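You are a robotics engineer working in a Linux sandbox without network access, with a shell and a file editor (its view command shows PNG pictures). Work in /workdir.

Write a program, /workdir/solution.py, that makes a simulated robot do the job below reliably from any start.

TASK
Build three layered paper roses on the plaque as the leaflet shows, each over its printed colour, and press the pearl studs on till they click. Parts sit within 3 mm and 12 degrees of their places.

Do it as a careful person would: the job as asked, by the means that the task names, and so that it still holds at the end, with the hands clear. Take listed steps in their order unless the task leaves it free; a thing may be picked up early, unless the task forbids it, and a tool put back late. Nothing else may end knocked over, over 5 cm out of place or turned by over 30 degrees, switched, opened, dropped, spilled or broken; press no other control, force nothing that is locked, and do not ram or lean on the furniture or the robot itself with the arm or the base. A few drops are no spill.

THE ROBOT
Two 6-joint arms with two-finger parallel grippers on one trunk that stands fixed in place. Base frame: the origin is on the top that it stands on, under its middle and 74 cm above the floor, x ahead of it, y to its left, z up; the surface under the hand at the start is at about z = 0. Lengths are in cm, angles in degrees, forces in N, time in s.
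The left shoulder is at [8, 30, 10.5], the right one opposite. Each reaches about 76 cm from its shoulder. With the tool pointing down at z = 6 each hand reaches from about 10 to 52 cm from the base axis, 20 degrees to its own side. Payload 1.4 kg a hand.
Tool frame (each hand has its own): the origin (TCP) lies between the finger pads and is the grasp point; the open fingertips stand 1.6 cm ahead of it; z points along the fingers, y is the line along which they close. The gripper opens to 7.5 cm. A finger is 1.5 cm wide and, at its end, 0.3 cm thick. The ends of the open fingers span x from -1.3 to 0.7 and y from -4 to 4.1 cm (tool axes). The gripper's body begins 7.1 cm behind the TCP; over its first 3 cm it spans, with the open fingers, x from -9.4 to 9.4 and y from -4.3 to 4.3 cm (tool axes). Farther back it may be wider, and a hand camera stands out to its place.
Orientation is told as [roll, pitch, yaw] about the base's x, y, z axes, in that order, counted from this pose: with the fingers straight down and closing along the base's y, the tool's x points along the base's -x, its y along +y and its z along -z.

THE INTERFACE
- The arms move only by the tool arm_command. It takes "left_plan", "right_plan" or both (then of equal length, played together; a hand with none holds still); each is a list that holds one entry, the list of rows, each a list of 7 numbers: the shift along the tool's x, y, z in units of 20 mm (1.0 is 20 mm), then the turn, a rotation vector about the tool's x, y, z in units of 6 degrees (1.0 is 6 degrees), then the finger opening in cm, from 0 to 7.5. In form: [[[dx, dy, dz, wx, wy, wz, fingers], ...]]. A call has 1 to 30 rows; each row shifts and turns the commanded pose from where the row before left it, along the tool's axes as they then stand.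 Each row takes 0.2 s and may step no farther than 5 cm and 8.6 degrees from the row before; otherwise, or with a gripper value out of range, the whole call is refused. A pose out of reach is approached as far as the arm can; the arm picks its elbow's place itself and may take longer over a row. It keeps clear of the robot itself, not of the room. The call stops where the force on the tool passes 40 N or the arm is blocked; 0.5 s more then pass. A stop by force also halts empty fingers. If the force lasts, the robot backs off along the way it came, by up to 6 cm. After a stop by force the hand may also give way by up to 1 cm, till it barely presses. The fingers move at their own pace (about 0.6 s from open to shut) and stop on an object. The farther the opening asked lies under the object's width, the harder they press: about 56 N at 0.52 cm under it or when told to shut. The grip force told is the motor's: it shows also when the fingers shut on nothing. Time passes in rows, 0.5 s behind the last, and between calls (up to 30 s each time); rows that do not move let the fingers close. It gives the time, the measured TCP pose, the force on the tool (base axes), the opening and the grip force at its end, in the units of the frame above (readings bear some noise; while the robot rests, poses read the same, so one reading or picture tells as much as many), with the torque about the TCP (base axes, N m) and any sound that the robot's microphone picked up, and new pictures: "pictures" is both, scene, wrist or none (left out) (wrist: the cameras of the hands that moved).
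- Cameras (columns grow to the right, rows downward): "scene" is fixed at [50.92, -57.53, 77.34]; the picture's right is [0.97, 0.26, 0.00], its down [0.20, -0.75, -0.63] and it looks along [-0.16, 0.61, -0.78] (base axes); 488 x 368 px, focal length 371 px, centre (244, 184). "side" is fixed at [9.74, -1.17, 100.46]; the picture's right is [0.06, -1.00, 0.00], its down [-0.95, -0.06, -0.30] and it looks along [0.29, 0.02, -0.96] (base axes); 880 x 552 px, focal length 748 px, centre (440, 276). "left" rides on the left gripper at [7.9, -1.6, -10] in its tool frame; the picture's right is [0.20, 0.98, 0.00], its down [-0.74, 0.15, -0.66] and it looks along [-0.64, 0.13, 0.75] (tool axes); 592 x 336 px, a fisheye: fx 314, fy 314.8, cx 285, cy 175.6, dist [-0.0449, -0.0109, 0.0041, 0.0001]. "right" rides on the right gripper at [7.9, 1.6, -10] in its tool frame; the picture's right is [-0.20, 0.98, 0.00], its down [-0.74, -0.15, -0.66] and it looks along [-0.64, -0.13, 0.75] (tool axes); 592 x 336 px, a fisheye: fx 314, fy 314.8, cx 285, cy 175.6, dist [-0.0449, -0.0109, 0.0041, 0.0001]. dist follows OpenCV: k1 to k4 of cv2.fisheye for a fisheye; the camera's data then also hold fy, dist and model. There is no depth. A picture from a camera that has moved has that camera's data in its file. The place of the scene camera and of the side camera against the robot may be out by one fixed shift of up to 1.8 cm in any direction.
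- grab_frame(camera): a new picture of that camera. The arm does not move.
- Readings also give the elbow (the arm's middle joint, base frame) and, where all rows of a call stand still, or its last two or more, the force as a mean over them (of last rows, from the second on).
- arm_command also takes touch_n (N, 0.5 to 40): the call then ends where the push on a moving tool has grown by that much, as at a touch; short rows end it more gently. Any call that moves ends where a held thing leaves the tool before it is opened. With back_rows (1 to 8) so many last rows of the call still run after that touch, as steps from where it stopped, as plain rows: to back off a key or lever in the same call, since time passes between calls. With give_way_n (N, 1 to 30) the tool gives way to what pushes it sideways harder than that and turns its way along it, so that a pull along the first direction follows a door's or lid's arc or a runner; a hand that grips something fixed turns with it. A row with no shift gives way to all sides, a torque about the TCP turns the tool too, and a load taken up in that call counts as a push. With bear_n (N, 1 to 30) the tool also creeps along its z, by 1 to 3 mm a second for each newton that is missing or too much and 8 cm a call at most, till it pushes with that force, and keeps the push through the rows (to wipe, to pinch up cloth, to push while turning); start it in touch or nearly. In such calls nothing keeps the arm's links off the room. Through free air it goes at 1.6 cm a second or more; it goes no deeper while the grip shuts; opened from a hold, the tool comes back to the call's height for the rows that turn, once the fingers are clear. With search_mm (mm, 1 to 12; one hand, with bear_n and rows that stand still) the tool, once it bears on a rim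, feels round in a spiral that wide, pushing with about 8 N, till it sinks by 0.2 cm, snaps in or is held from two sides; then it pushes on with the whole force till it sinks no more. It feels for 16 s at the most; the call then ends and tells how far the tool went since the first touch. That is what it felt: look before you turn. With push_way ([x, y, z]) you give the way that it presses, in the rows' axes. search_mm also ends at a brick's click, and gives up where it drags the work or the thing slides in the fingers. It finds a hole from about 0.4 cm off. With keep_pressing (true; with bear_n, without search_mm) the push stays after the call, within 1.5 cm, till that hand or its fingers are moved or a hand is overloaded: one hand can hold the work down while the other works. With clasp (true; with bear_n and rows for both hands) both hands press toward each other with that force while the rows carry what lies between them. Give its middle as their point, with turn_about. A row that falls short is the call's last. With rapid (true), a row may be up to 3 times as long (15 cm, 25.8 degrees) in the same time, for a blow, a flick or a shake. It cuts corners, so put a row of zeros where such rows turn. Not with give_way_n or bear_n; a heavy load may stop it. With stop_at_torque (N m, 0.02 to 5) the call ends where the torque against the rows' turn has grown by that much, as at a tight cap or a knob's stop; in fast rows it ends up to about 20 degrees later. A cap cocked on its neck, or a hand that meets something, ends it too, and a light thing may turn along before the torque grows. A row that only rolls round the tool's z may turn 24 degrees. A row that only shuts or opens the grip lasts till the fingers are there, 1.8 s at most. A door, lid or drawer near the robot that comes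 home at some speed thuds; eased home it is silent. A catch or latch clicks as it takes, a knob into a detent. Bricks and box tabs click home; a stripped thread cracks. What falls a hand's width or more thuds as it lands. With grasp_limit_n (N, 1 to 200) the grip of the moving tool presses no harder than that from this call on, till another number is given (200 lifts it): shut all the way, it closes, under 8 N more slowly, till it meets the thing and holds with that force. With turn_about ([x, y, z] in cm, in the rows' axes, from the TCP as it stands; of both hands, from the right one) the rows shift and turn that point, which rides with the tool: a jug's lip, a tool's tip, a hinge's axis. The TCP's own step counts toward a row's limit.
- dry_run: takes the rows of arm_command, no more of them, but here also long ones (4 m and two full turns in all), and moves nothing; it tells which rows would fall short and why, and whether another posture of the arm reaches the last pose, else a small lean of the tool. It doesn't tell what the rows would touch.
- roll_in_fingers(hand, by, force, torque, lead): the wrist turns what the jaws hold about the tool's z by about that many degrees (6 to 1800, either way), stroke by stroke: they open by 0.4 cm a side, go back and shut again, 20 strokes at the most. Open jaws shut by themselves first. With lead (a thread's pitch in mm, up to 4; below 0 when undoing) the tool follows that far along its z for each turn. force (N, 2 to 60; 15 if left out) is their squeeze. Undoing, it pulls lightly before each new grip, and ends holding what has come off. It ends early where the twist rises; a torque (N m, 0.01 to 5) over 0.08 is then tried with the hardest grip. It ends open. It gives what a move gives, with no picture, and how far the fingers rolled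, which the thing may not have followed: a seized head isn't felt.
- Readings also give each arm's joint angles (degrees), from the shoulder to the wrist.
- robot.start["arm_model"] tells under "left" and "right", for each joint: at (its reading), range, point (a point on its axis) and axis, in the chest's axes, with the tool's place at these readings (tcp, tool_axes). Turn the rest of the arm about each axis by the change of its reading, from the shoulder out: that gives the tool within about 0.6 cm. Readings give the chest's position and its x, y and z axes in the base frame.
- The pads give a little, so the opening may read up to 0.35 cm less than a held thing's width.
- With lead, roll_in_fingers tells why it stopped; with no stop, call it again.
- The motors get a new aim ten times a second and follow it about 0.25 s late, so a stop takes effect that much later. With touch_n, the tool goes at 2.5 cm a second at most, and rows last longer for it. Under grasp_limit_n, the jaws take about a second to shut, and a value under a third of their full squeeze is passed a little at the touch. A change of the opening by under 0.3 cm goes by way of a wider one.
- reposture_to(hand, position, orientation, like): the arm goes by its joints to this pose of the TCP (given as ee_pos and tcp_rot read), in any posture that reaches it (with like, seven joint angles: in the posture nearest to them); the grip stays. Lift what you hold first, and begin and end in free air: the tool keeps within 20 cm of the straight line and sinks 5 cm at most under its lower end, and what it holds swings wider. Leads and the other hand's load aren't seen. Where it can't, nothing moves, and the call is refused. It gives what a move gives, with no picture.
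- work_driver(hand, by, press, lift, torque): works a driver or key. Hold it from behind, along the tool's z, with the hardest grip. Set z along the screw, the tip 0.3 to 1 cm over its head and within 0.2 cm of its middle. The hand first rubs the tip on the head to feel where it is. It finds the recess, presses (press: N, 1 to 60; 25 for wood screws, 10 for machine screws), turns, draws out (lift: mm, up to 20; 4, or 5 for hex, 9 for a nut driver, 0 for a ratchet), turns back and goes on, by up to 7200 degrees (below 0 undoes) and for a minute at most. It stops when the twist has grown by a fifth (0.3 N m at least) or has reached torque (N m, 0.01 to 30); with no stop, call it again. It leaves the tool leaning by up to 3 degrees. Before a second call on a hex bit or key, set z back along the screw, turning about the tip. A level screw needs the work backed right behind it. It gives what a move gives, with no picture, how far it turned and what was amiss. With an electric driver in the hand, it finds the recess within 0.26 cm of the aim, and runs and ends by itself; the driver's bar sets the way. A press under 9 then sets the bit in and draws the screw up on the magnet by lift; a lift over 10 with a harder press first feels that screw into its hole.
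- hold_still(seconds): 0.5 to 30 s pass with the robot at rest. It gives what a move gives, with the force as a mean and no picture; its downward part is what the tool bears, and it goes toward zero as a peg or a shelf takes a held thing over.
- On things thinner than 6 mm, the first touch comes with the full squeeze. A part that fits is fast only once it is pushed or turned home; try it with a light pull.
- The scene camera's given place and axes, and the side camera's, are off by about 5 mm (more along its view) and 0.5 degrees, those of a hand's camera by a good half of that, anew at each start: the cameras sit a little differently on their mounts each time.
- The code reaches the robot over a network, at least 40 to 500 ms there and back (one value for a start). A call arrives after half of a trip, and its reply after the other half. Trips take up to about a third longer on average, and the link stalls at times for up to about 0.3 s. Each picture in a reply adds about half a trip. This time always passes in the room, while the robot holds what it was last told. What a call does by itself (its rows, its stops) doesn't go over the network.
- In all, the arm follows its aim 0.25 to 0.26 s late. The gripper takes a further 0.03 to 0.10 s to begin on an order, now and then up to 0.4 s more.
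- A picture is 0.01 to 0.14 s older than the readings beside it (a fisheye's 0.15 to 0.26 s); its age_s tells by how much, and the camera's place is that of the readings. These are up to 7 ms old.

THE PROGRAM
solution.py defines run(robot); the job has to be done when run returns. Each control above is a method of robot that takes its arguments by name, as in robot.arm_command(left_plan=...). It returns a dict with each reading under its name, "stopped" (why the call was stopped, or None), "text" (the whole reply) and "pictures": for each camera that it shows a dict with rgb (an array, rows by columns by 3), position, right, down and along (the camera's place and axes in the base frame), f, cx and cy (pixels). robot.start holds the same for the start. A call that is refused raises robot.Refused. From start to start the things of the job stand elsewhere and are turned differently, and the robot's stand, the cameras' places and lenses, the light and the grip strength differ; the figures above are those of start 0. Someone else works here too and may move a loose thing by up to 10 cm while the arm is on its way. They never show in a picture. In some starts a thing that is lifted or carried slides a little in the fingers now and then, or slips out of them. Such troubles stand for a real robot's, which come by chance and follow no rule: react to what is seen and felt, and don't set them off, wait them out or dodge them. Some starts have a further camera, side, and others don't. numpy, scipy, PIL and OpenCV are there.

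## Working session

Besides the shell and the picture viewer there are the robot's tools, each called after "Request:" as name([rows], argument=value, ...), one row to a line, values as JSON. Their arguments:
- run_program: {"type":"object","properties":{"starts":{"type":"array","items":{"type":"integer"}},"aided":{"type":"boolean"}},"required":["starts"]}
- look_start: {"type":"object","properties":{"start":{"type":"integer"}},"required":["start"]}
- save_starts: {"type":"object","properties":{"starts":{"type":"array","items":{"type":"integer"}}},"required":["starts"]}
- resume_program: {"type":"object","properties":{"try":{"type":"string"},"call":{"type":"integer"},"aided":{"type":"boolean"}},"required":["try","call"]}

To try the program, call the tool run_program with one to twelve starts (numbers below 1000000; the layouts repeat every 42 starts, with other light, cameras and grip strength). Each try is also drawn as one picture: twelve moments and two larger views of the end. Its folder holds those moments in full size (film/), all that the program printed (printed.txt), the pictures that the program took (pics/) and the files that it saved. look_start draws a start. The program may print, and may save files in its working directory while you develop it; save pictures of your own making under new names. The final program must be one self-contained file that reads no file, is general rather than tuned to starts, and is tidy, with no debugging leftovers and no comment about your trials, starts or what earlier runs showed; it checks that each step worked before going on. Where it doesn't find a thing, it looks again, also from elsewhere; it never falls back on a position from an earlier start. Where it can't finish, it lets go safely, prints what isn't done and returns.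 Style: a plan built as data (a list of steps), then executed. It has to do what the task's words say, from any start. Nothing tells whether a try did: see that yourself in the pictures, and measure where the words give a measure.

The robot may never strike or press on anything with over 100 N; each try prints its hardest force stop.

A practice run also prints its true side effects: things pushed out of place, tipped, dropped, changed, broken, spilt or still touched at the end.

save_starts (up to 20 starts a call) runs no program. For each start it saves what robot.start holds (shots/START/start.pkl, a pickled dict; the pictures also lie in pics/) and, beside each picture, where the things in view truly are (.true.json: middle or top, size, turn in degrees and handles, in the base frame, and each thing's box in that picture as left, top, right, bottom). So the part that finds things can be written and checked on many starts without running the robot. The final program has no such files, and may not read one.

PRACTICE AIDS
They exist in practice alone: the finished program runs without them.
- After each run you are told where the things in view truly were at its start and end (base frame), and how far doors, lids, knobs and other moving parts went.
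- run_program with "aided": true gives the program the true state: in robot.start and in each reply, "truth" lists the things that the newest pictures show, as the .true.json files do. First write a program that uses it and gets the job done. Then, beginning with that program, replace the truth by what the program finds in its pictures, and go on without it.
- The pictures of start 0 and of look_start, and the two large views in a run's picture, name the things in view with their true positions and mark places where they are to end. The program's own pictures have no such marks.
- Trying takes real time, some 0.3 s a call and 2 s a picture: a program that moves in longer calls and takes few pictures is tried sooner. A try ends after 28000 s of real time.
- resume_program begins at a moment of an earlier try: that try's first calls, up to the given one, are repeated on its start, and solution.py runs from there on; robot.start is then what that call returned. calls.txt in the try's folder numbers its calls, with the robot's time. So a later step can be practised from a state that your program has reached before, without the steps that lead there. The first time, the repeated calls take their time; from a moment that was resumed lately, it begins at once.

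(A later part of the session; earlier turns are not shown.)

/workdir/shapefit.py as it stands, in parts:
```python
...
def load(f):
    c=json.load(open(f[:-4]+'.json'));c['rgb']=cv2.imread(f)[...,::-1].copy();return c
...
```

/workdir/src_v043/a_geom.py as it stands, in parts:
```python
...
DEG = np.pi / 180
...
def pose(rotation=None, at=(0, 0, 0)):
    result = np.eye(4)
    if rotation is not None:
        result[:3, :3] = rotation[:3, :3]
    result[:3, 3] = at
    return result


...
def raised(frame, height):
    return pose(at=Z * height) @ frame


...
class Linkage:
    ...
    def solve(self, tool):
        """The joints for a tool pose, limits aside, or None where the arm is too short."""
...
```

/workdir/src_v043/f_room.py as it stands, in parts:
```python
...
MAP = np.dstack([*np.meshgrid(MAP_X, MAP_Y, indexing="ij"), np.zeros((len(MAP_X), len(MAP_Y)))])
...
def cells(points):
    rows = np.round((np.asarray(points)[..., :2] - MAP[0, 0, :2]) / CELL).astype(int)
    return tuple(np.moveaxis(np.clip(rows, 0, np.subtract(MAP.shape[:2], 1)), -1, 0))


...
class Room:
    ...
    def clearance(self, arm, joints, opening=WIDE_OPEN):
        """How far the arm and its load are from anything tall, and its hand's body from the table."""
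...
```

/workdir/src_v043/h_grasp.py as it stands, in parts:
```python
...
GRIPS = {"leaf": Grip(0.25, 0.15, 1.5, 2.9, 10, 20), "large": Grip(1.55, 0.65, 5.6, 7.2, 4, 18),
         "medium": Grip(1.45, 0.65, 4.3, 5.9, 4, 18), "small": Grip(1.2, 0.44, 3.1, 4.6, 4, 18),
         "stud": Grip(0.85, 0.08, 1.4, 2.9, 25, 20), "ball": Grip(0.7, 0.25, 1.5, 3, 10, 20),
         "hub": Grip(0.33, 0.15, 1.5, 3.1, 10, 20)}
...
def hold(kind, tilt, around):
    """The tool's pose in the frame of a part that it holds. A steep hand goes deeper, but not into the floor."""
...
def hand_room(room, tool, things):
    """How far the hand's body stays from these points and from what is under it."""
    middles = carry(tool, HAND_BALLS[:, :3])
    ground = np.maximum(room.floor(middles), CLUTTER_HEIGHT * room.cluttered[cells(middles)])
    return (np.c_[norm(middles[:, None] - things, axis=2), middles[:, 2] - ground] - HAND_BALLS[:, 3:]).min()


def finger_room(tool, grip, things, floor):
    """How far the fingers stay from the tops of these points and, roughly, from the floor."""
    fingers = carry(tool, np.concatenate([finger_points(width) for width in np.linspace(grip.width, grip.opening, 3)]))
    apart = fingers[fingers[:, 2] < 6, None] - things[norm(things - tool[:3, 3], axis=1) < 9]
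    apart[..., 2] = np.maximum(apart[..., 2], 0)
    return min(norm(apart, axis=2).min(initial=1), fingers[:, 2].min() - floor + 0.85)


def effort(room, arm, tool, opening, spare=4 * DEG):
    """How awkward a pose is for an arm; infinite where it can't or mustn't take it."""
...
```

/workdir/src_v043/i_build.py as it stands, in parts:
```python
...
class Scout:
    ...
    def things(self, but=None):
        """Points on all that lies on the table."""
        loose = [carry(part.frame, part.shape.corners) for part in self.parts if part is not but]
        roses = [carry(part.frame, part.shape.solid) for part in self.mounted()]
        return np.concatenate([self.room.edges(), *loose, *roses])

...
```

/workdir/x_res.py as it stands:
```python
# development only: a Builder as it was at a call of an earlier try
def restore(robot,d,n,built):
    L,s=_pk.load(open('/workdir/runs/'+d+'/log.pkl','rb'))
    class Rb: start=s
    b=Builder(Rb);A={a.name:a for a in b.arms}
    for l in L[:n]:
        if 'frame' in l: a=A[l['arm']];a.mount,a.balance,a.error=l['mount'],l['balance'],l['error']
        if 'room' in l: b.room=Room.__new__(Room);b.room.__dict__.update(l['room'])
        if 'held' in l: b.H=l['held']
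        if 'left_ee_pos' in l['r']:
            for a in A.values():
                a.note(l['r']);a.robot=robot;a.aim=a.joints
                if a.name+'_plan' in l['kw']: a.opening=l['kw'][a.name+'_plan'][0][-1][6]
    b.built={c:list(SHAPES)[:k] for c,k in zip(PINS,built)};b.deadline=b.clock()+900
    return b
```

```bash
cd /workdir && cat src/f_room.py; sed -n 620,760p src/i_build.py
```

```text
# ---------------------------------------------------------------- the room

CELL = 0.5
MAP_X, MAP_Y = np.arange(-8, 82, CELL), np.arange(-90, 90, CELL)
MAP = np.dstack([*np.meshgrid(MAP_X, MAP_Y, indexing="ij"), np.zeros((len(MAP_X), len(MAP_Y)))])
STAND_SLOPE, STAND_HEIGHT, STAND_DEPTH = 63 * DEG, 28, 16
TRAVEL_HEIGHT, CLUTTER_HEIGHT = 6.8, 2
TRAY_HALF, TRAY_FLOOR, TRAY_RIM = np.array([15, 9.5]), 0.4, 1.2
BASE_PLATE_HALF = np.array([3.7, 10])

# Balls (x, y, z, radius) that cover the gripper's body and its camera, in the tool frame.
HAND_BALLS = np.array([(x, y, -9.3, 2.3) for x in (-7.2, -4.2, -1.2) for y in (-2.8, 0, 2.8)]
                      + [(-8.6, y, -7.9, 1.2) for y in (-3.5, -1.2, 1.2, 3.5)]
                      + [(8.2, y, -10.3, 2.8) for y in (-1.8, 1.8)] + [(3.5, 0, -11.5, 2.5), (-4.4, 0, -12.5, 3.6)])


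def cells(points):
    rows = np.round((np.asarray(points)[..., :2] - MAP[0, 0, :2]) / CELL).astype(int)
    return tuple(np.moveaxis(np.clip(rows, 0, np.subtract(MAP.shape[:2], 1)), -1, 0))


def is_table(colours):
    balance = (colours[..., 0] - colours[..., 2]) / colours[..., 1].clip(1)
    return (abs(greenness(colours) - 0.16) < 0.075) & (abs(balance) < 0.1) & (colours[..., 1] > 35)


def is_tray(colours):
    red, green, blue = np.moveaxis(colours, -1, 0)
    return (blue > 1.07 * red) & (blue < 1.45 * red) & (blue > 0.98 * green) & (red < green) & (green < 150)


def rectangle(half, height):
    corners = np.array([(1, 1), (1, -1), (-1, -1), (-1, 1), (1, 1)]) * half
    line = np.concatenate([np.linspace(a, b, int(norm(a - b) / 0.2)) for a, b in zip(corners, corners[1:])])
    return np.c_[line, np.full(len(line), height)]


def outside(frame, half, points):
    """How far points lie outside of a rectangle; below zero within it."""
    return (abs(carry(inverse(frame), points)[..., :2]) - half).max(-1)


def find_trays(mask):
    """The pose of each tray on the map."""
    trays = []
    labels, count = ndimage.label(ndimage.binary_opening(mask, np.ones((5, 5))))
    for label in range(1, count + 1):
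        middle, size, angle = cv2.minAreaRect(MAP[labels == label][:, :2].astype(np.float32))
        if min(size) > 15:
            trays.append(pose(turn(Z * (angle + 90 * np.argmax(size)) * DEG), [*middle, 0]))
    return trays


def fit_tray(view, tray):
    """A tray's pose, fitted anew to its outline against the table."""
    def tray_to_table(colours):
        inside, beyond = beside(colours, -2.5), beside(colours, 3.5)
        return slope(greenness(colours), 1) / 0.012 * (is_table(beyond) & (inside[..., 2] > inside[..., 0]))

    def moved(x):
        return nudged(tray, [x[0], x[1], 0, 0, 0, x[2]])

    lip, step = rectangle(TRAY_HALF, TRAY_RIM - 0.3)[::2], np.zeros(3)
    lip = lip[(TRAY_HALF - abs(lip[:, :2])).max(1) > 1]
    tangents = np.cross(np.round(lip / [*TRAY_HALF, np.inf] * 0.501), Z) @ tray[:3, :3].T
    for reach in (50, 20, 8, 4):
        pixels, normals = edge_normals(view, carry(moved(step), lip), tangents)
        shift, found = view.search(pixels, normals, reach, tray_to_table)
        found &= norm(carry(tray, lip) - view.frame[:3, 3], axis=1) < 34

        def misfit(x):
            return (((view.pixels(carry(moved(x), lip)) - pixels) * normals).sum(1) - shift)[found]

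        step, _ = robust_fit(misfit, step, max(1.5, reach / 4), lambda x: x / [1, 1, 0.03])
    return moved(step) if (abs(misfit(step)) < 2).sum() > 25 else tray


def clear_of(tray, stud):
    """A tray's pose, shifted if need be so that its rim no more than touches a stud at this place."""
    local = carry(inverse(tray), stud)[:2]
    beyond = abs(local) - TRAY_HALF
    shift = np.maximum(beyond + 1.1, 0) if beyond.max() < 0 else np.minimum(beyond - 0.6, 0) * (beyond == beyond.max())
    return tray @ pose(at=[*np.sign(local) * shift, 0])


def finger_points(opening):
    """Points on both fingers, in the tool frame."""
    points = [np.linspace(solid[k], solid[k + 4], 5) for solid in FINGER_SOLIDS for k in range(4)]
    points = np.concatenate(points + [[(0.05, 0, FINGERTIP), (0.05, 0.27, FINGERTIP)]]) + Y * opening / 2
    return np.r_[points, points * [1, -1, 1]]


def drawn_in(joints, share):
    """These joints with the arm drawn some way toward a high, compact posture."""
    return np.r_[joints[0], joints[1:4] + share * (np.radians([5, 88, 80]) - joints[1:4]), joints[4:]]


def most_unlike(choices, count, trait=np.asarray):
    """The first of these choices and those whose trait differs most from it and each other."""
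    chosen = choices[:1]
    while len(chosen) < min(count, len(choices)):
        chosen.append(max(choices, key=lambda one: min(norm(trait(one) - trait(other)) for other in chosen)))
    return chosen


class Room:
    """The table top, the leaflet stands at its back and the wall, as seen from above."""

    def __init__(self, views, bases, plaque):
        table, tray, seen = np.zeros((3, *MAP.shape[:2]))
        for view in views:
            pixels = view.pixels(MAP + Z * 0.6)
            colours = view.sample(pixels, cv2.blur(view.rgb, (3, 3)))
            shown = view.shows(pixels) * (view.frame[2, 3] / norm(MAP - view.frame[:3, 3], axis=2)) ** 4
            table, tray, seen = table + shown * is_table(colours), tray + shown * is_tray(colours), seen + shown
        labels, _ = ndimage.label(ndimage.binary_opening(ndimage.binary_closing(table + tray > 0), iterations=3))
        self.top = ndimage.binary_fill_holes(labels == np.bincount(labels[labels > 0]).argmax())
        self.plaque, self.trays = plaque, find_trays(self.top & (tray > 0.5 * seen))
        known = [outside(*box, MAP) < 1 for box in self.boxes()]
        self.cluttered = ndimage.binary_opening((table < 0.3 * seen) & ~np.any(known, 0), np.ones((12, 12)))
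        back = np.where(self.top, MAP[..., 0], 0).max(0)
        back = ndimage.grey_closing(back, 24)
        self.foot = np.percentile(back[back > 30], 15)
        self.wall = max(self.foot + STAND_DEPTH, np.percentile(back, 90) - 1)
        self.beside_stand = (ndimage.distance_transform_edt(back > self.foot + 4) - 1) * CELL
        self.bases = bases

    def boxes(self):
        return [(self.plaque, PLAQUE_HALF)] + [(tray, TRAY_HALF) for tray in self.trays]

    def floor(self, places):
        """The height of what things at these places lie on."""
        trays = [TRAY_FLOOR * (outside(tray, TRAY_HALF, places) < -0.25) for tray in self.trays]
        return np.max([PLAQUE_TOP * (outside(self.plaque, PLAQUE_HALF, places) < 0), *trays], axis=0)

    def from_edges(self, places):
        """How far places are from the nearest edge of a tray or of the plaque."""
        return np.min([abs(outside(*box, places)) for box in self.boxes()], axis=0)

    def edges(self):
        """Points on the low things that stand on the table."""
        rims = [carry(tray, rectangle(TRAY_HALF - inset, TRAY_RIM)) for tray in self.trays for inset in (0.1, 0.4)]
        others = MAP[self.cluttered & ~ndimage.binary_erosion(self.cluttered)] + Z * CLUTTER_HEIGHT
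        plates = [rectangle(BASE_PLATE_HALF, 0.8) + [*base, 0] for base in self.bases]
        pins = carry(self.plaque, [(*pin, PIN_HEIGHT) for pin in PINS.values()])
        return np.concatenate([*rims, *plates, others, pins, carry(self.plaque, rectangle(PLAQUE_HALF, 0))])

    def gaps(self, points):
        """How far each point is from the stands, the wall and the robot's posts."""
        x, z = points[:, 0], points[:, 2]
        front = (self.foot - x) * np.sin(STAND_SLOPE) + z * np.cos(STAND_SLOPE)
        stand = np.maximum.reduce([front, self.beside_stand[cells(points)[1]], z - STAND_HEIGHT])
        mast = norm(points[:, :2], axis=1) - np.interp(z, (4, 10), (4.7, 2.4))
        posts = [norm(points[:, :2] - base, axis=1) - 3.8 for base in self.bases]
        return np.minimum.reduce([stand, self.wall - x, mast, *posts])

    def on_robot(self, place):
        """Whether a place lies on the mast's foot or on an arm's base plate."""
        on_plate = any((abs(place[:2] - base) < BASE_PLATE_HALF + 0.7).all() for base in self.bases)
        return on_plate or norm(place[:2]) < 6.5

    def toward_robot(self, place):
        """The direction from a place to the nearest of the robot's posts."""
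        return np.r_[unit(min((post - place[:2] for post in [np.zeros(2), *self.bases]), key=norm)), 0]

    def clearance(self, arm, joints, opening=WIDE_OPEN):
        """How far the arm and its load are from anything tall, and its hand's body from the table."""
        places, wrist, ideal = arm.linkage.chain(joints + joint_errors(joints, arm.error))
        tool = arm.tool_at(joints)
        links = carry(inverse(ideal), np.r_[carry(wrist, [X * 0, X * 4.5]), np.linspace(places[2], places[1], 4)[:3]])
        middles, radii = carry(tool, np.r_[HAND_BALLS[:, :3], links]), np.r_[HAND_BALLS[:, 3], 3.6, 3.6, 4.5, 4, 4]
        fingers = carry(tool, np.r_[finger_points(opening), arm.load_points()])
        return min((np.minimum(self.gaps(middles), middles[:, 2]) - radii).min(), self.gaps(fingers).min() + 1)

    def routes(self, arm, goal):
        """Lists of joint goals that lead there, those that keep the fingers high and the arm well clear first."""
        def risk(goals):
            legs = zip([arm.joints] + goals, goals)
            path = np.concatenate([np.linspace(a, b, 2 + int(norm((a - b)[:5]) / (2 * DEG) + abs(a - b)[5] * 6))
                                   for a, b in legs])
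            tips = np.array([carry(arm.tool_at(joints), fingers)[:, 2].min() for joints in path])
            free = np.array([self.clearance(arm, joints, arm.opening) for joints in path])
            too_low = min(tips[0], tips[-1], TRAVEL_HEIGHT) - 0.4 - tips.min()
            too_near = min(free[0], free[-1], 3) - 0.4 - free.min()
            return 100 * max(too_low, too_near, 0) + (np.maximum(4.5 - free, 0) ** 2).sum() + len(path) / 20

        fingers = finger_points(arm.opening)
        routes = [[goal]] + [[drawn_in(arm.joints, share), drawn_in(goal, share), goal] for share in (0.25, 0.6, 1)]
        risks = [risk(goals) for goals in routes]
        return [routes[k] for k in np.argsort(risks) if risks[k] < min(risks) + 120]

    def vantages(self, arm, point, distances):
        """Joints that show this point ahead of the fingers, from the first distance that has any; steepest first."""
        bearing = np.arctan2(*(point[:2] - arm.linkage.base)[::-1])
        sight, found = unit(np.array([0, -0.25, 1])), []
        for angles in itertools.product((5, -10, -25, -40), (-30, 0, 30), (-100, -60, 0, 60, 100)):
            turned = turn(Z * bearing) @ Rotation.from_euler("YXZ", angles, degrees=True).as_matrix() @ TOOL_DOWN
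            tool = pose(turned, point - turned @ carry(arm.mount, sight * distances[0]))
            joints = arm.solve(tool)
            high = carry(tool, finger_points(WIDE_OPEN))[:, 2].min() > TRAVEL_HEIGHT + 1.4
            if joints is not None and high and self.clearance(arm, joints) > 4:
                found.append((((tool @ arm.mount)[:3, :3] @ sight)[2], joints))
        if not found and distances[1:]:
            return self.vantages(arm, point, distances[1:])
        return [joints for _, joints in sorted(found, key=lambda entry: entry[0])]
        arm.relax()
        self.rise(arm)
        self.clicked[colour] = arm.snapped

    def back_off(self, colour):
        """After a mishap: lifts both hands clear and lays down what they hold."""
        for arm in self.arms:
            if carry(arm.tool, TIP)[2] < TRAVEL_HEIGHT - 0.8:
                if not arm.load and arm.opening < arm.width - 0.5:
                    arm.command([], opening=arm.width + 1, rest=4)
                self.rise(arm)
            if arm.load:
                self.set_down(arm, colour)

    def fell_onto_pin(self, kind, colour, place):
        """Looks for a part that was lost near this place; tells if it has come to sit on its pin."""
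        part = self.examine(kind, tint_of(kind, colour), place)
        if part is None or part.by_plaque is None:
            return False
        away = offset(seat(kind, colour), part.by_plaque)
        if norm(away[:2]) > 0.4 or away[2] > 0.55 or lean(part.frame) > 12 * DEG:
            return False
        self.parts.remove(part)
        return True

    def mount(self, kind, colour, lost_at=None):
        """Puts one part on its pin."""
        if len(self.built[colour]) != list(SHAPES).index(kind):
            raise Hopeless("the part below it is missing")
        self.last_seen, self.failed = self.room.plaque[:3, 3], []
        for _ in range(16):
            try:
                self.back_off(colour)
                if lost_at is not None and self.fell_onto_pin(kind, colour, lost_at):
                    break
                lost_at = None
                grasp = self.fetch(kind, colour)
                if grasp.direct:
                    grasp.arm.snapped = False
                    self.thread(grasp.arm, colour)
                    self.let_go(grasp.arm)
                    self.clicked[colour] = kind == "stud" and grasp.arm.snapped
                    self.confirm(grasp.arm, kind, colour)
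                    break
                if grasp.part.by_plaque is not None and self.built[colour]:
                    with contextlib.suppress(Hopeless):
                        self.secure(self.built[colour][-1], colour)
            except Trouble as trouble:
                print(f"{colour} {kind}: {trouble}; trying again")
                if isinstance(trouble, Dropped):
                    self.last_seen = lost_at = trouble.place
        else:
            self.back_off(colour)
            raise Hopeless("it didn't get on its pin")
        self.built[colour].append(kind)

    def remount(self, kind, colour, turned):
        """Takes a layer off its pin, so that the one below can be turned back, and puts it on again."""
        on_plaque = seat(kind, colour) @ pose(turn(Z * turned))
        self.parts.append(Part(kind, colour, self.room.plaque @ on_plaque, 1, True, on_plaque))
        self.built[colour].pop()
        self.mount(kind, colour)

    def secure(self, kind, colour):
        """Makes sure that a rose's top part is still on its pin; presses a stud home, and turns layers back."""
        if kind not in self.built[colour]:
            raise Hopeless("it isn't on its pin")
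        for _ in range(12):
            try:
                self.back_off(colour)
                arm, layers = self.go_over_pin(kind, colour), self.built[colour]
                turns = layer_turns(self.confirm(arm, kind, colour), colour, layers)
                askew = [layer for layer in layers[1:4] or layers if abs(turns[layer]) > STRAIGHTENING[layer][0]]
                if kind == "stud" and not self.clicked[colour]:
                    self.press(arm, colour)
                elif kind == "large" and abs(turns["leaf"]) > 11 * DEG:
                    self.remount(kind, colour, turns[kind])
                elif askew:
                    worst = max(askew, key=lambda layer: abs(turns[layer]) - 3 * DEG * layers.index(layer))
                    self.straighten(worst, colour, turns[worst])
                else:
                    return
            except Trouble as trouble:
                print(f"{colour} {kind}: {trouble}; trying again")
                if isinstance(trouble, Dropped):
                    self.built[colour].pop()
                    self.mount(kind, colour, trouble.place)
        raise Hopeless("it doesn't sit as it should")

    def finish(self):
        self.back_off(next(iter(PINS)))
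        for arm in self.arms:
            self.park(arm)


STEP_TIME = 900  # after so many seconds a step is given up
PLAN = [(Builder.survey, ()),
        *[(action, (kind, colour)) for kind in ("leaf", "large", "medium", "small")
          for action in (Builder.mount, Builder.secure) for colour in PINS],
        *[(action, ("stud", colour)) for colour in PINS for action in (Builder.mount, Builder.secure)],
        (Builder.finish, ())]


def run(robot):
    builder = Builder(robot)
    for action, details in PLAN:
        builder.deadline = builder.clock() + STEP_TIME
        try:
            action(builder, *details)
        except (Trouble, Hopeless, robot.Refused) as reason:
            print(f"Not done: {action.__name__} {' '.join(details)}: {reason}")
            if builder.room is None:
                return
```

View /workdir/tmp/m.png

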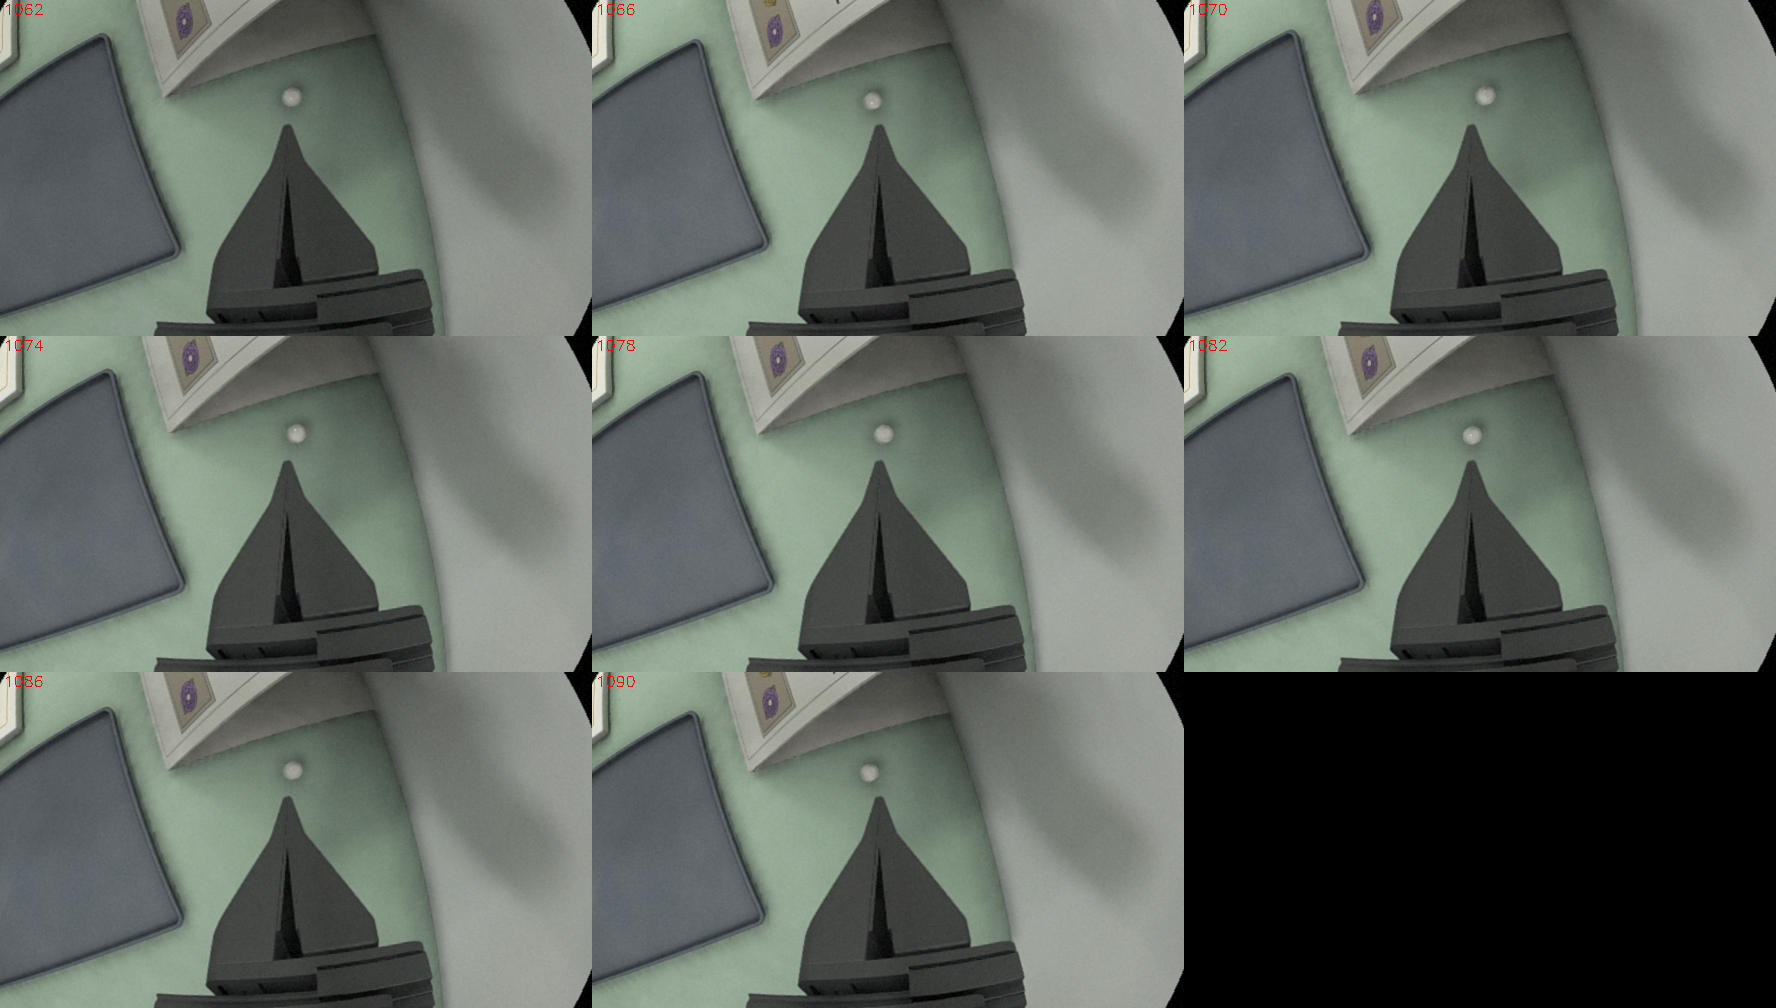

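```bash
cd /workdir && head -12 runs/043_start129/trace.txt | cut -c1-600; sed -n 400,480p runs/043_start129/trace.txt | grep -v " rim \|held\|tip" | cut -c1-200; ls shots | head -50 | tr '\n' ' '
```

```text
#64 plaque [36.60 -4.94] -91 foot 54.5 trays 2 la-ye(39,28)0.14 me-pi(36,-46)0.13 me-ye(22,-41)0.14 st-pe(65,-31)0.09 sm-pi(29,-34)0.14 la-pu(15,2)0.17 le-gr(50,16)0.16 me-pu(19,-8)0.16 sm-pu(49,-8)0.16 le-gr(59,30)0.11 st-pe(28,-24)0.17 st-pe(26,-16)0.13 le-gr(20,31)0.13 la-pi(33,14)0.13 sm-ye(49,-25)0.14
#64 MOUNT leaf pink
#70   choose left cost 9.2 tilt 20 spin -0 direct 0 0 [ 19.65  30.81   0.00] [ 1.29  4.83  0.00] lean 0
#76   choose left cost 9.3 tilt 19 spin -20 direct 0 0 [ 19.41  31.09   0.03] [-0.65  2.41  0.00] lean 3
#76   SLIDE
#79     down [ 0.11  0.05  0.13] 127
#83     down [ 0.12  0.04 -0.14] 127
#84     down [ 0.10  0.11 -0.21] 127
#89   choose left cost 8.5 tilt 0 spin -65 direct 0 0 [ 50.16  15.80   0.40] [-2.17  1.25  0.00] lean 0
#94   choose left cost 4.1 tilt 10 spin -111 direct 0 1.5 [58.64 30.02 -0.00]  lean 0
#99   choose left cost 9.0 tilt 1 spin -95 direct 0 0 [ 50.37  15.84   0.43] [-2.17  1.25  0.00] lean 1
#104   choose left cost 9.0 tilt 1 spin -95 direct 0 0 [ 50.35  15.72   0.38] [-2.17  1.25  0.00] lean 1
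#883 SECURE small purple
#887   =>  
#887   turns [6, 0, 0, 0] 
#887 MOUNT stud pink
#888   choose right cost 0.4 tilt -0 spin 3 direct 1 1.4 [ 26.23 -15.95  -0.01]  lean 0
#893   choose right cost 0.4 tilt -0 spin 3 direct 1 1.4 [ 26.27 -15.75  -0.00]  lean 0
#896     down [ 0.10  0.03  0.23] 117
#898     down [-0.02 -0.01  0.07] 117
#899     down [ 0.03 -0.01  0.07] 117
#910   over [ 43  46  51  81   2 -64]
#923       arm_command ['heard: snap']
#929   =>  
#929 SECURE stud pink
#933   =>  
#933   turns [0, 0, 0, -2, 0] 
#933 MOUNT stud yellow
#934   choose right cost 0.0 tilt -0 spin -14 direct 1 1.4 [ 28.29 -23.82   0.41]  lean 0
#939   choose right cost 0.0 tilt -0 spin -13 direct 1 1.4 [ 28.37 -24.10   0.41]  lean 0
#942     down [ 0.10  0.02  0.21] 121
#943     down [-0.08  0.03  0.03] 121
#944     down [-0.02 -0.08  0.02] 121
#954   over [39 45 54 81 -2  1]
#985   =>  
#985 SECURE stud yellow
#989   =>  
#989   turns [0, 0, 2, 2, 0] 
#1001       arm_command ['heard: snap']
#1004   pressed [0.3, -0.1, -4.1]
#1008   =>  
#1008   turns [0, 0, 0, 2, 0] 
#1008 MOUNT stud purple
#1008   search stud pearl [36.32 -4.95  1.60]
#1008   search stud pearl [ 64.90 -31.05  -0.00]
#1008   search stud pearl [72.51 48.95 -0.00]
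#1012   choose left cost 3.8 tilt 0 spin 15 direct 0 1.4 [ 41.32   6.10   1.60]  lean 0
#1017   search stud pearl [ 41.32   6.10   1.60]
#1017   search stud pearl [ 57.32  13.80   0.00]
#1018   choose left cost 18.6 tilt 0 spin -9 direct 0 1.4 [ 49.56  39.21   0.00]  lean 0
0 1 10 11 12 126 128 13 14 15 16 17 18 19 2 20 21 22 23 24 25 26 27 28 29 3 30 31 32 33 34 35 36 37 38 39 4 5 6 7 8 9 
```

```bash
cd /workdir && cat dev.py | head -50; cat > t90.py <<'E'
from dev import *
import pickle as _pk
exec(open('x_res.py').read())
b=restore(None,'043_start129',1074,(5,5,4))
room=b.room
print('foot',room.foot,'wall',room.wall)
for y in np.arange(-40,-20,1.): print(y, room.beside_stand[cells(np.array([60,y,0]))[1]], np.where(room.top,MAP[...,0],0).max(0)[cells(np.array([60,y,0]))[1]])
arm=b.arms[1]
frame=pose(at=[64.9,-31.05,0])
for tilt in (-20,-28,-36,-42):
  for around in (0,10,20,340,350):
    tool=frame@hold('stud',tilt,around)
    j=arm.solve(raised(tool,1),4*DEG)
    print(tilt,around,None if j is None else (np.round(j/DEG),round(room.clearance(arm,j,2.9),2), effort(room,arm,tool,2.9), round(hand_room(room,tool,b.things()),2), round(finger_room(tool,GRIPS['stud'],b.things(),0),2)))
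im=np.dstack([room.top*120,room.cluttered*255,0*room.top]).astype(np.uint8)
im[cells(frame[:3,3])]=255
cv2.imwrite('tmp/m.png',cv2.resize(im[::-1,::-1],None,fx=3,fy=3,interpolation=0))
E
rm -f tmp/m.png; python t90.py; python - <<'E'
import json,glob
for f in glob.glob('/workdir/shots/3/pics/*.true.json'):
    d=json.load(open(f))
    for t in (d if isinstance(d,list) else d.get('things',d)):
        if isinstance(t,dict) and ('stud' in str(t.get('name')) or 'leaflet' in str(t.get('name')) or 'wall' in str(t.get('name'))): print(f[-20:],t)
E
```

```text
import glob,pickle,json,sys,os,time
for f in sorted(glob.glob('src/*.py')): exec(compile(open(f).read(),f,'exec'))
from mont import mont
np.set_printoptions(precision=3,suppress=True,linewidth=200)
def looks(d):
    LOG,s=pickle.load(open(d+'/log.pkl','rb'))
    L=[l for l in LOG if 'look' in l]
    for l in L: l['pic']=l['look']['pictures'][l['arm']]
    return L,s
def readpose(r,n): return pose(Rotation.from_euler('xyz',r[n+'_tcp_rot'],degrees=True).as_matrix()@TOOL_DOWN,r[n+'_ee_pos'])
def crop(rgb,x0,y0,x1,y1,s,gamma=1,grid=0,pts=()):
    im=(255*(rgb[y0:y1,x0:x1,::-1]/255.)**gamma).astype(np.uint8)
    im=cv2.resize(im,None,fx=s,fy=s,interpolation=cv2.INTER_CUBIC)
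    if grid:
        for x in range(-(-x0//grid)*grid,x1,grid):
            for y in range(-(-y0//grid)*grid,y1,grid):
                cv2.drawMarker(im,(int((x-x0+.5)*s),int((y-y0+.5)*s)),(0,0,255),0,5)
                cv2.putText(im,str(y),(0,int((y-y0+.5)*s)),0,.35,(255,0,0))
            cv2.putText(im,str(x),(int((x-x0+.5)*s)-10,10),0,.35,(255,0,0))
    for P,col in pts:
        for p in np.reshape(P,(-1,2)):
            if np.isfinite(p).all() and abs(p).max()<3000: cv2.circle(im,(int(((p[0]-x0+.5)*s-.5)*16),int(((p[1]-y0+.5)*s-.5)*16)),16 if s>1.5 else 8,col,-1,cv2.LINE_AA,4)
    return im
class Rb: pass
def replay(d,want=None):
    """views of a run, with the final mount, balance and calibration"""
    LOG,s=pickle.load(open(d+'/log.pkl','rb'));rb=Rb();rb.start=s;A={n:Arm(rb,n) for n in ('left','right')};V=[]
    A['left'].partner,A['right'].partner=A['right'],A['left']
    for l in LOG:
        if 'frame' in l: a=A[l['arm']];a.mount,a.balance,a.error=l['mount'],l['balance'],l['error'] if len(l['error'])>20 else np.r_[l['error'][6:9],np.zeros(9),l['error'][:6],np.zeros(5)]
    for i,l in enumerate(LOG):
        if 'left_ee_pos' in l['r']: last=l['r']
        if 'joints' in l and (want is None or want(i+1)):
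            a=A[l['arm']];a.partner.note(last);v=View(l['r']['pictures'][a.name]);v.joints,v.width,v.partner_joints=l['joints'],l['width'],a.partner.joints;a.develop(v);v.log=l;v.arm=a;v.n=i+1;v.truth=l['r'].get('truth',[]);V.append(v)
    return A,V,LOG
def plaque_of(V):
    for v in V[12:]+V:
        f=find_plaque(v,spot_plaque(v,dict.fromkeys(PINS,0)),PINS,scatter(2,.07,.1),(12,8,4,2))
        if f: P=v.frame@f[0];return pose(turn(Z*heading(P)),[*P[:2,3],PLAQUE_TOP])
def kt(name):
    k=[k for k in SHAPES if k in name]
    if not k or 'block' in name: return None,None
    k=k[0];return k,{'leaf':'green','stud':'pearl'}.get(k) or name.split()[1]
def tile(v,k,t,F,size=220,zoom=.6):
    px=v.lens.pixels(carry(F,SHAPES[k].corners));c=(px.min(0)+px.max(0))/2;s=int(np.ptp(px,axis=0).max()*zoom)+4;c=np.round(c)
    im=cv2.resize(cv2.getRectSubPix(np.clip(255*(v.rgb/255)**.7,0,255).astype(np.uint8)[...,::-1].copy(),(2*s+1,2*s+1),tuple(c)),(size,size),interpolation=cv2.INTER_CUBIC)
    w,n=SHAPES[k].outline(px);_,e,_,_=match_outline(v,SHAPES[k],t,F,2)
    h=find_hole(v,F) if k!='stud' else None
    for P,col in ((w@px,(255,0,0)),(e,(0,0,255)),(v.lens.pixels(carry(F,[Z*HUB_HEIGHT])),(255,255,0)),([] if h is None else [h],(0,0,255))):
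        for p in P: cv2.circle(im,tuple(int(x) for x in ((p-c+s+.5)*size/(2*s+1)-.5)*16),10,col,-1,cv2.LINE_AA,4)
foot 54.5 wall 73.0
-40.0 12.0 74.0
-39.0 11.0 74.0
-38.0 10.0 74.0
-37.0 9.0 74.0
-36.0 8.0 74.0
-35.0 7.0 74.0
-34.0 6.0 74.0
-33.0 5.0 74.0
-32.0 4.0 74.0
-31.0 3.0 74.0
-30.0 2.0 73.0
-29.0 1.0 69.5
-28.0 0.0 63.5
-27.0 -0.5 55.5
-26.0 -0.5 55.5
-25.0 -0.5 55.5
-24.0 -0.5 55.5
-23.0 -0.5 55.5
-22.0 -0.5 55.5
-21.0 -0.5 55.5
-20 0 None
-20 10 None
-20 20 None
-20 340 None
-20 350 None
-28 0 None
-28 10 None
-28 20 None
-28 340 None
-28 350 None
-36 0 (array([-0., 49., 60., 32., -2.,  1.]), np.float64(-2.3), inf, np.float64(1.66), np.float64(0.71))
-36 10 (array([-2., 50., 59., 34.,  5., 10.]), np.float64(-1.8), inf, np.float64(1.61), np.float64(0.58))
-36 20 (array([-3., 52., 55., 37., 11., 19.]), np.float64(-1.8), inf, np.float64(1.63), np.float64(0.52))
-36 340 (array([  2.,  51.,  56.,  36., -15., -18.]), np.float64(-2.8), inf, np.float64(1.63), np.float64(0.23))
-36 350 (array([ 1., 50., 59., 33., -8., -8.]), np.float64(-2.45), inf, np.float64(1.61), np.float64(0.48))
-42 0 (array([-0., 44., 73., 19., -2.,  1.]), np.float64(-2.3), inf, np.float64(0.39), np.float64(0.71))
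-42 10 (array([-2., 44., 72., 20.,  6.,  9.]), np.float64(-1.8), inf, np.float64(0.25), np.float64(0.63))
-42 20 (array([-4., 46., 69., 24., 14., 19.]), np.float64(-1.7), inf, np.float64(0.2), np.float64(0.56))
-42 340 (array([  3.,  45.,  69.,  23., -17., -17.]), np.float64(-2.8), inf, np.float64(0.2), np.float64(0.27))
-42 350 (array([ 1., 44., 72., 20., -9., -8.]), np.float64(-2.8), inf, np.float64(0.25), np.float64(0.5))
s/000_side.true.json {'name': 'pearl stud', 'centre': [65.0, -31.3, 0.7], 'size': [1.4, 1.4, 1.4], 'yaw': 97.0, 'tilt': 0, 'foot_top_z': [0.0, 1.5], 'box': [619, 440, 630, 451]}
s/000_side.true.json {'name': 'pearl stud', 'centre': [26.3, -15.9, 0.7], 'size': [1.4, 1.4, 1.4], 'yaw': 179.0, 'tilt': 0, 'foot_top_z': [0.0, 1.5]}
s/000_side.true.json {'name': 'pearl stud', 'centre': [28.3, -23.9, 1.1], 'size': [1.4, 1.4, 1.4], 'yaw': -27.0, 'tilt': 0, 'foot_top_z': [0.4, 1.9], 'box': [408, 326, 416, 336]}
/000_scene.true.json {'name': 'pearl stud', 'centre': [65.0, -31.3, 0.7], 'size': [1.4, 1.4, 1.4], 'yaw': 97.0, 'tilt': 0, 'foot_top_z': [0.0, 1.5]}
/000_scene.true.json {'name': 'pearl stud', 'centre': [26.3, -15.9, 0.7], 'size': [1.4, 1.4, 1.4], 'yaw': 179.0, 'tilt': 0, 'foot_top_z': [0.0, 1.5]}
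/000_scene.true.json {'name': 'pearl stud', 'centre': [28.3, -23.9, 1.1], 'size': [1.4, 1.4, 1.4], 'yaw': -27.0, 'tilt': 0, 'foot_top_z': [0.4, 1.9]}
/000_right.true.json {'name': 'pearl stud', 'centre': [65.0, -31.3, 0.7], 'size': [1.4, 1.4, 1.4], 'yaw': 97.0, 'tilt': 0, 'foot_top_z': [0.0, 1.5], 'box': [301, 263, 314, 277]}
/000_right.true.json {'name': 'pearl stud', 'centre': [26.3, -15.9, 0.7], 'size': [1.4, 1.4, 1.4], 'yaw': 179.0, 'tilt': 0, 'foot_top_z': [0.0, 1.5], 'box': [396, -129, 431, -103]}
/000_right.true.json {'name': 'pearl stud', 'centre': [28.3, -23.9, 1.1], 'size': [1.4, 1.4, 1.4], 'yaw': -27.0, 'tilt': 0, 'foot_top_z': [0.4, 1.9], 'box': [303, -104, 327, -84]}
s/000_left.true.json {'name': 'pearl stud', 'centre': [65.0, -31.3, 0.7], 'size': [1.4, 1.4, 1.4], 'yaw': 97.0, 'tilt': 0, 'foot_top_z': [0.0, 1.5]}
s/000_left.true.json {'name': 'pearl stud', 'centre': [26.3, -15.9, 0.7], 'size': [1.4, 1.4, 1.4], 'yaw': 179.0, 'tilt': 0, 'foot_top_z': [0.0, 1.5]}
s/000_left.true.json {'name': 'pearl stud', 'centre': [28.3, -23.9, 1.1], 'size': [1.4, 1.4, 1.4], 'yaw': -27.0, 'tilt': 0, 'foot_top_z': [0.4, 1.9]}
```

View /workdir/tmp/m.png

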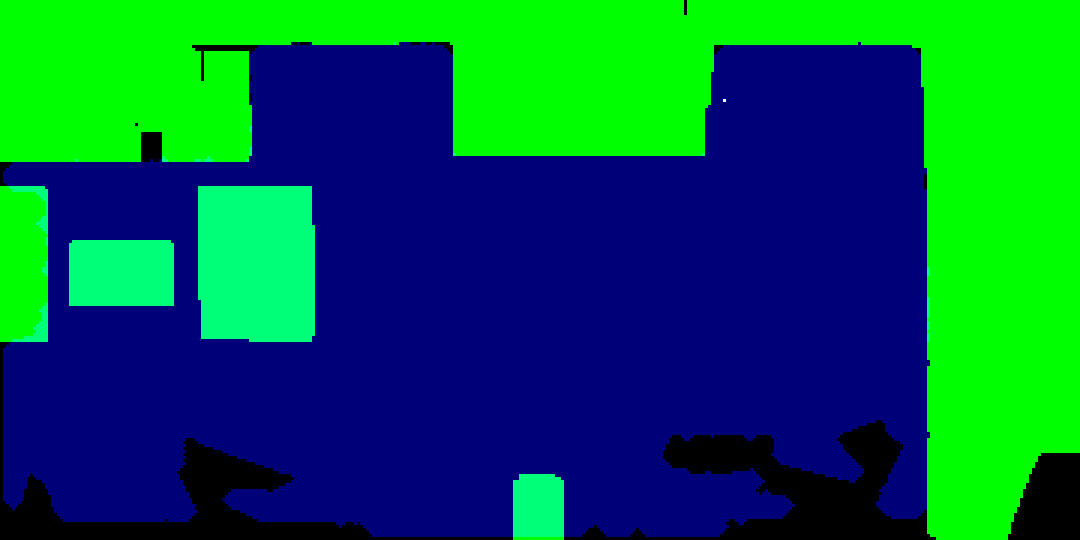

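```bash
cd /workdir && grep -n -i "stud" src/c_parts.py src/g_spot.py src/gg_fallen.py | cut -c1-200; sed -n '/^class Part/,/^def /p' src/g_spot.py; sed -n '/^def stud_attitude/,/^def /p' src/gg_fallen.py; ls runs | tr '\n' ' '; nproc
```

```text
src/c_parts.py:91:# Half the edge of one lobe from its tip inward; for the stud, radius and height along its side.
src/c_parts.py:101:    "stud": Shape(0, [(0.53, 0), (0.66, 0.2), (0.7, 0.45), (0.68, 0.85), (0.53, 1.17), (0.25, 1.42)]),
src/g_spot.py:5:KINDS = {"green": ["leaf"], "pearl": ["stud"], **{colour: ["large", "medium", "small"] for colour in PINS}}
src/g_spot.py:6:STUD_ATTITUDES = attitudes(SHAPES["stud"])
src/g_spot.py:100:def stud_misfits(view, middle):
src/g_spot.py:101:    """How badly a stud in each of its attitudes fits the outline and the hole that are seen around this middle.
src/g_spot.py:105:    def stud_to_ground(colours):
src/g_spot.py:109:    shape, sight = SHAPES["stud"], unit(middle - view.frame[:3, 3])
src/g_spot.py:115:        shift, found = view.search(pixels, unit(scale), reach, stud_to_ground)
src/g_spot.py:121:    axes = STUD_ATTITUDES[:, :, 2]
src/g_spot.py:127:    feet = carry_all(poses(STUD_ATTITUDES, middle - axes * shape.middle[2]), np.r_[[Z * 0], ring(0.38, 0, 8)])
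src/g_spot.py:134:    """Whether a part may show its top: a stud by its outline, a paper part by its hub, which is white below."""
src/g_spot.py:135:    if part.kind == "stud":
src/g_spot.py:136:        misfits, near = stud_misfits(view, part.middle), norm(part.middle - view.frame[:3, 3]) < 21
src/g_spot.py:138:        return not near or misfits[0] < misfits[STUD_ATTITUDES[:, 2, 2] < 0.4].min() + doubt
src/g_spot.py:147:    tilt = {"stud": 0.01, "leaf": 0.08 if on_edge else 0.015}.get(part.kind, 0.15 if on_edge else 0.04)
src/gg_fallen.py:82:        """The poses of upright studs where pale, round things are."""
src/gg_fallen.py:83:        def studs(pixels):
src/gg_fallen.py:87:        roundness[tuple(pixels.T)] = self.support(studs(pixels[:, ::-1]), 0.8)[:-1]
src/gg_fallen.py:88:        return studs(peaks(roundness))
src/gg_fallen.py:138:def stud_attitude(clues, stud):
src/gg_fallen.py:139:    """How a stud on open ground is turned about its middle, as a step from its upright pose; none where in doubt."""
src/gg_fallen.py:140:    places = [match_place(one, stud.frame, 1.2) for one in clues]
src/gg_fallen.py:141:    misfits = sum(stud_misfits(one.view, carry(frame, stud.shape.middle)) * (support > 0.6)
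src/gg_fallen.py:143:    upward = STUD_ATTITUDES[:, 2, 2]
src/gg_fallen.py:144:    turned = STUD_ATTITUDES[np.argmin(misfits + (upward < 1) * np.where(upward > 0.3, 1000, 13 * len(clues)))]
src/gg_fallen.py:145:    return pose(turned, stud.shape.middle - turned @ stud.shape.middle)
class Part:
    """A loose part as it was last seen; worth tells how good that look was.

    A fallen one doesn't stand free and upright. If it was seen with the plaque, by_plaque is its pose against that.
    """

    def __init__(self, kind, tint, frame, worth, fallen=False, by_plaque=None):
        self.kind, self.tint, self.frame, self.worth = kind, tint, frame, worth
        self.fallen, self.by_plaque = fallen, by_plaque
        self.shape, self.spread = SHAPES[kind], np.zeros((6, 6))

    def is_a(self, kind, tint):
        return (self.kind, self.tint) == (kind, tint)

    @property
    def measured(self):
        return self.spread.any()

    @property
    def place(self):
        return self.frame[:3, 3]

    @property
    def middle(self):
        return carry(self.frame, self.shape.middle)

    def refit(self, view, play, reaches=(10, 6, 3, 2), enough=0.5):
        """The part with its pose fitted to this view, having moved by about play; None unless enough of it fits."""
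        seen, spread, share = fit_part(view, self.kind, self.tint, inverse(view.frame) @ self.frame,
                                       self.spread + play, reaches)
        fitted = Part(self.kind, self.tint, view.frame @ seen, self.worth)
        fitted.spread = spread
        return fitted if share > enough else None


def silhouette(view, shape, frame):
def stud_attitude(clues, stud):
    """How a stud on open ground is turned about its middle, as a step from its upright pose; none where in doubt."""
    places = [match_place(one, stud.frame, 1.2) for one in clues]
    misfits = sum(stud_misfits(one.view, carry(frame, stud.shape.middle)) * (support > 0.6)
                  for one, (support, frame) in zip(clues, places))
    upward = STUD_ATTITUDES[:, 2, 2]
    turned = STUD_ATTITUDES[np.argmin(misfits + (upward < 1) * np.where(upward > 0.3, 1000, 13 * len(clues)))]
    return pose(turned, stud.shape.middle - turned @ stud.shape.middle)
003_start1 004_start0 005_start0 006_start0 007_start0 008_start0 009_start0 009_start12 009_start2 009_start6 010_start0 011_start0 012_start0 013_start1 013_start19 013_start21 013_start30 013_start32 013_start4 014_start21 015_start21 016_start21 017_start21 018_start36 019_start0 019_start21 019_start4 020_start1 020_start15 020_start20 020_start3 020_start33 020_start36 020_start6 020_start9 021_start0 022_start0 023_start1 023_start12 023_start19 023_start20 023_start3 023_start36 024_start3 025_start3 026_start10 026_start13 026_start19 026_start2 026_start20 026_start5 026_start7 026_start8 027_start10 028_start10 029_start1 029_start20 029_start35 029_start36 029_start5 029_start9 030_start1 030_start18 030_start30 030_start36 030_start9 031_start30 032_start1 032_start18 032_start36 032_start9 033_start30 034_start40 034_start41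 034_start53 034_start56 034_start58 034_start59 034_start64 034_start65 034_start66 034_start67 034_start68 034_start69 035_start106 035_start107 035_start108 035_start110 035_start70 035_start71 035_start73 035_start76 035_start79 035_start80 035_start81 035_start95 036_start70 037_start70 038_start70 039_start70 040_start70 041_start70 043_start119 043_start120 043_start121 043_start126 043_start127 043_start128 043_start129 043_start130 043_start131 043_start132 043_start133 043_start135 2
```

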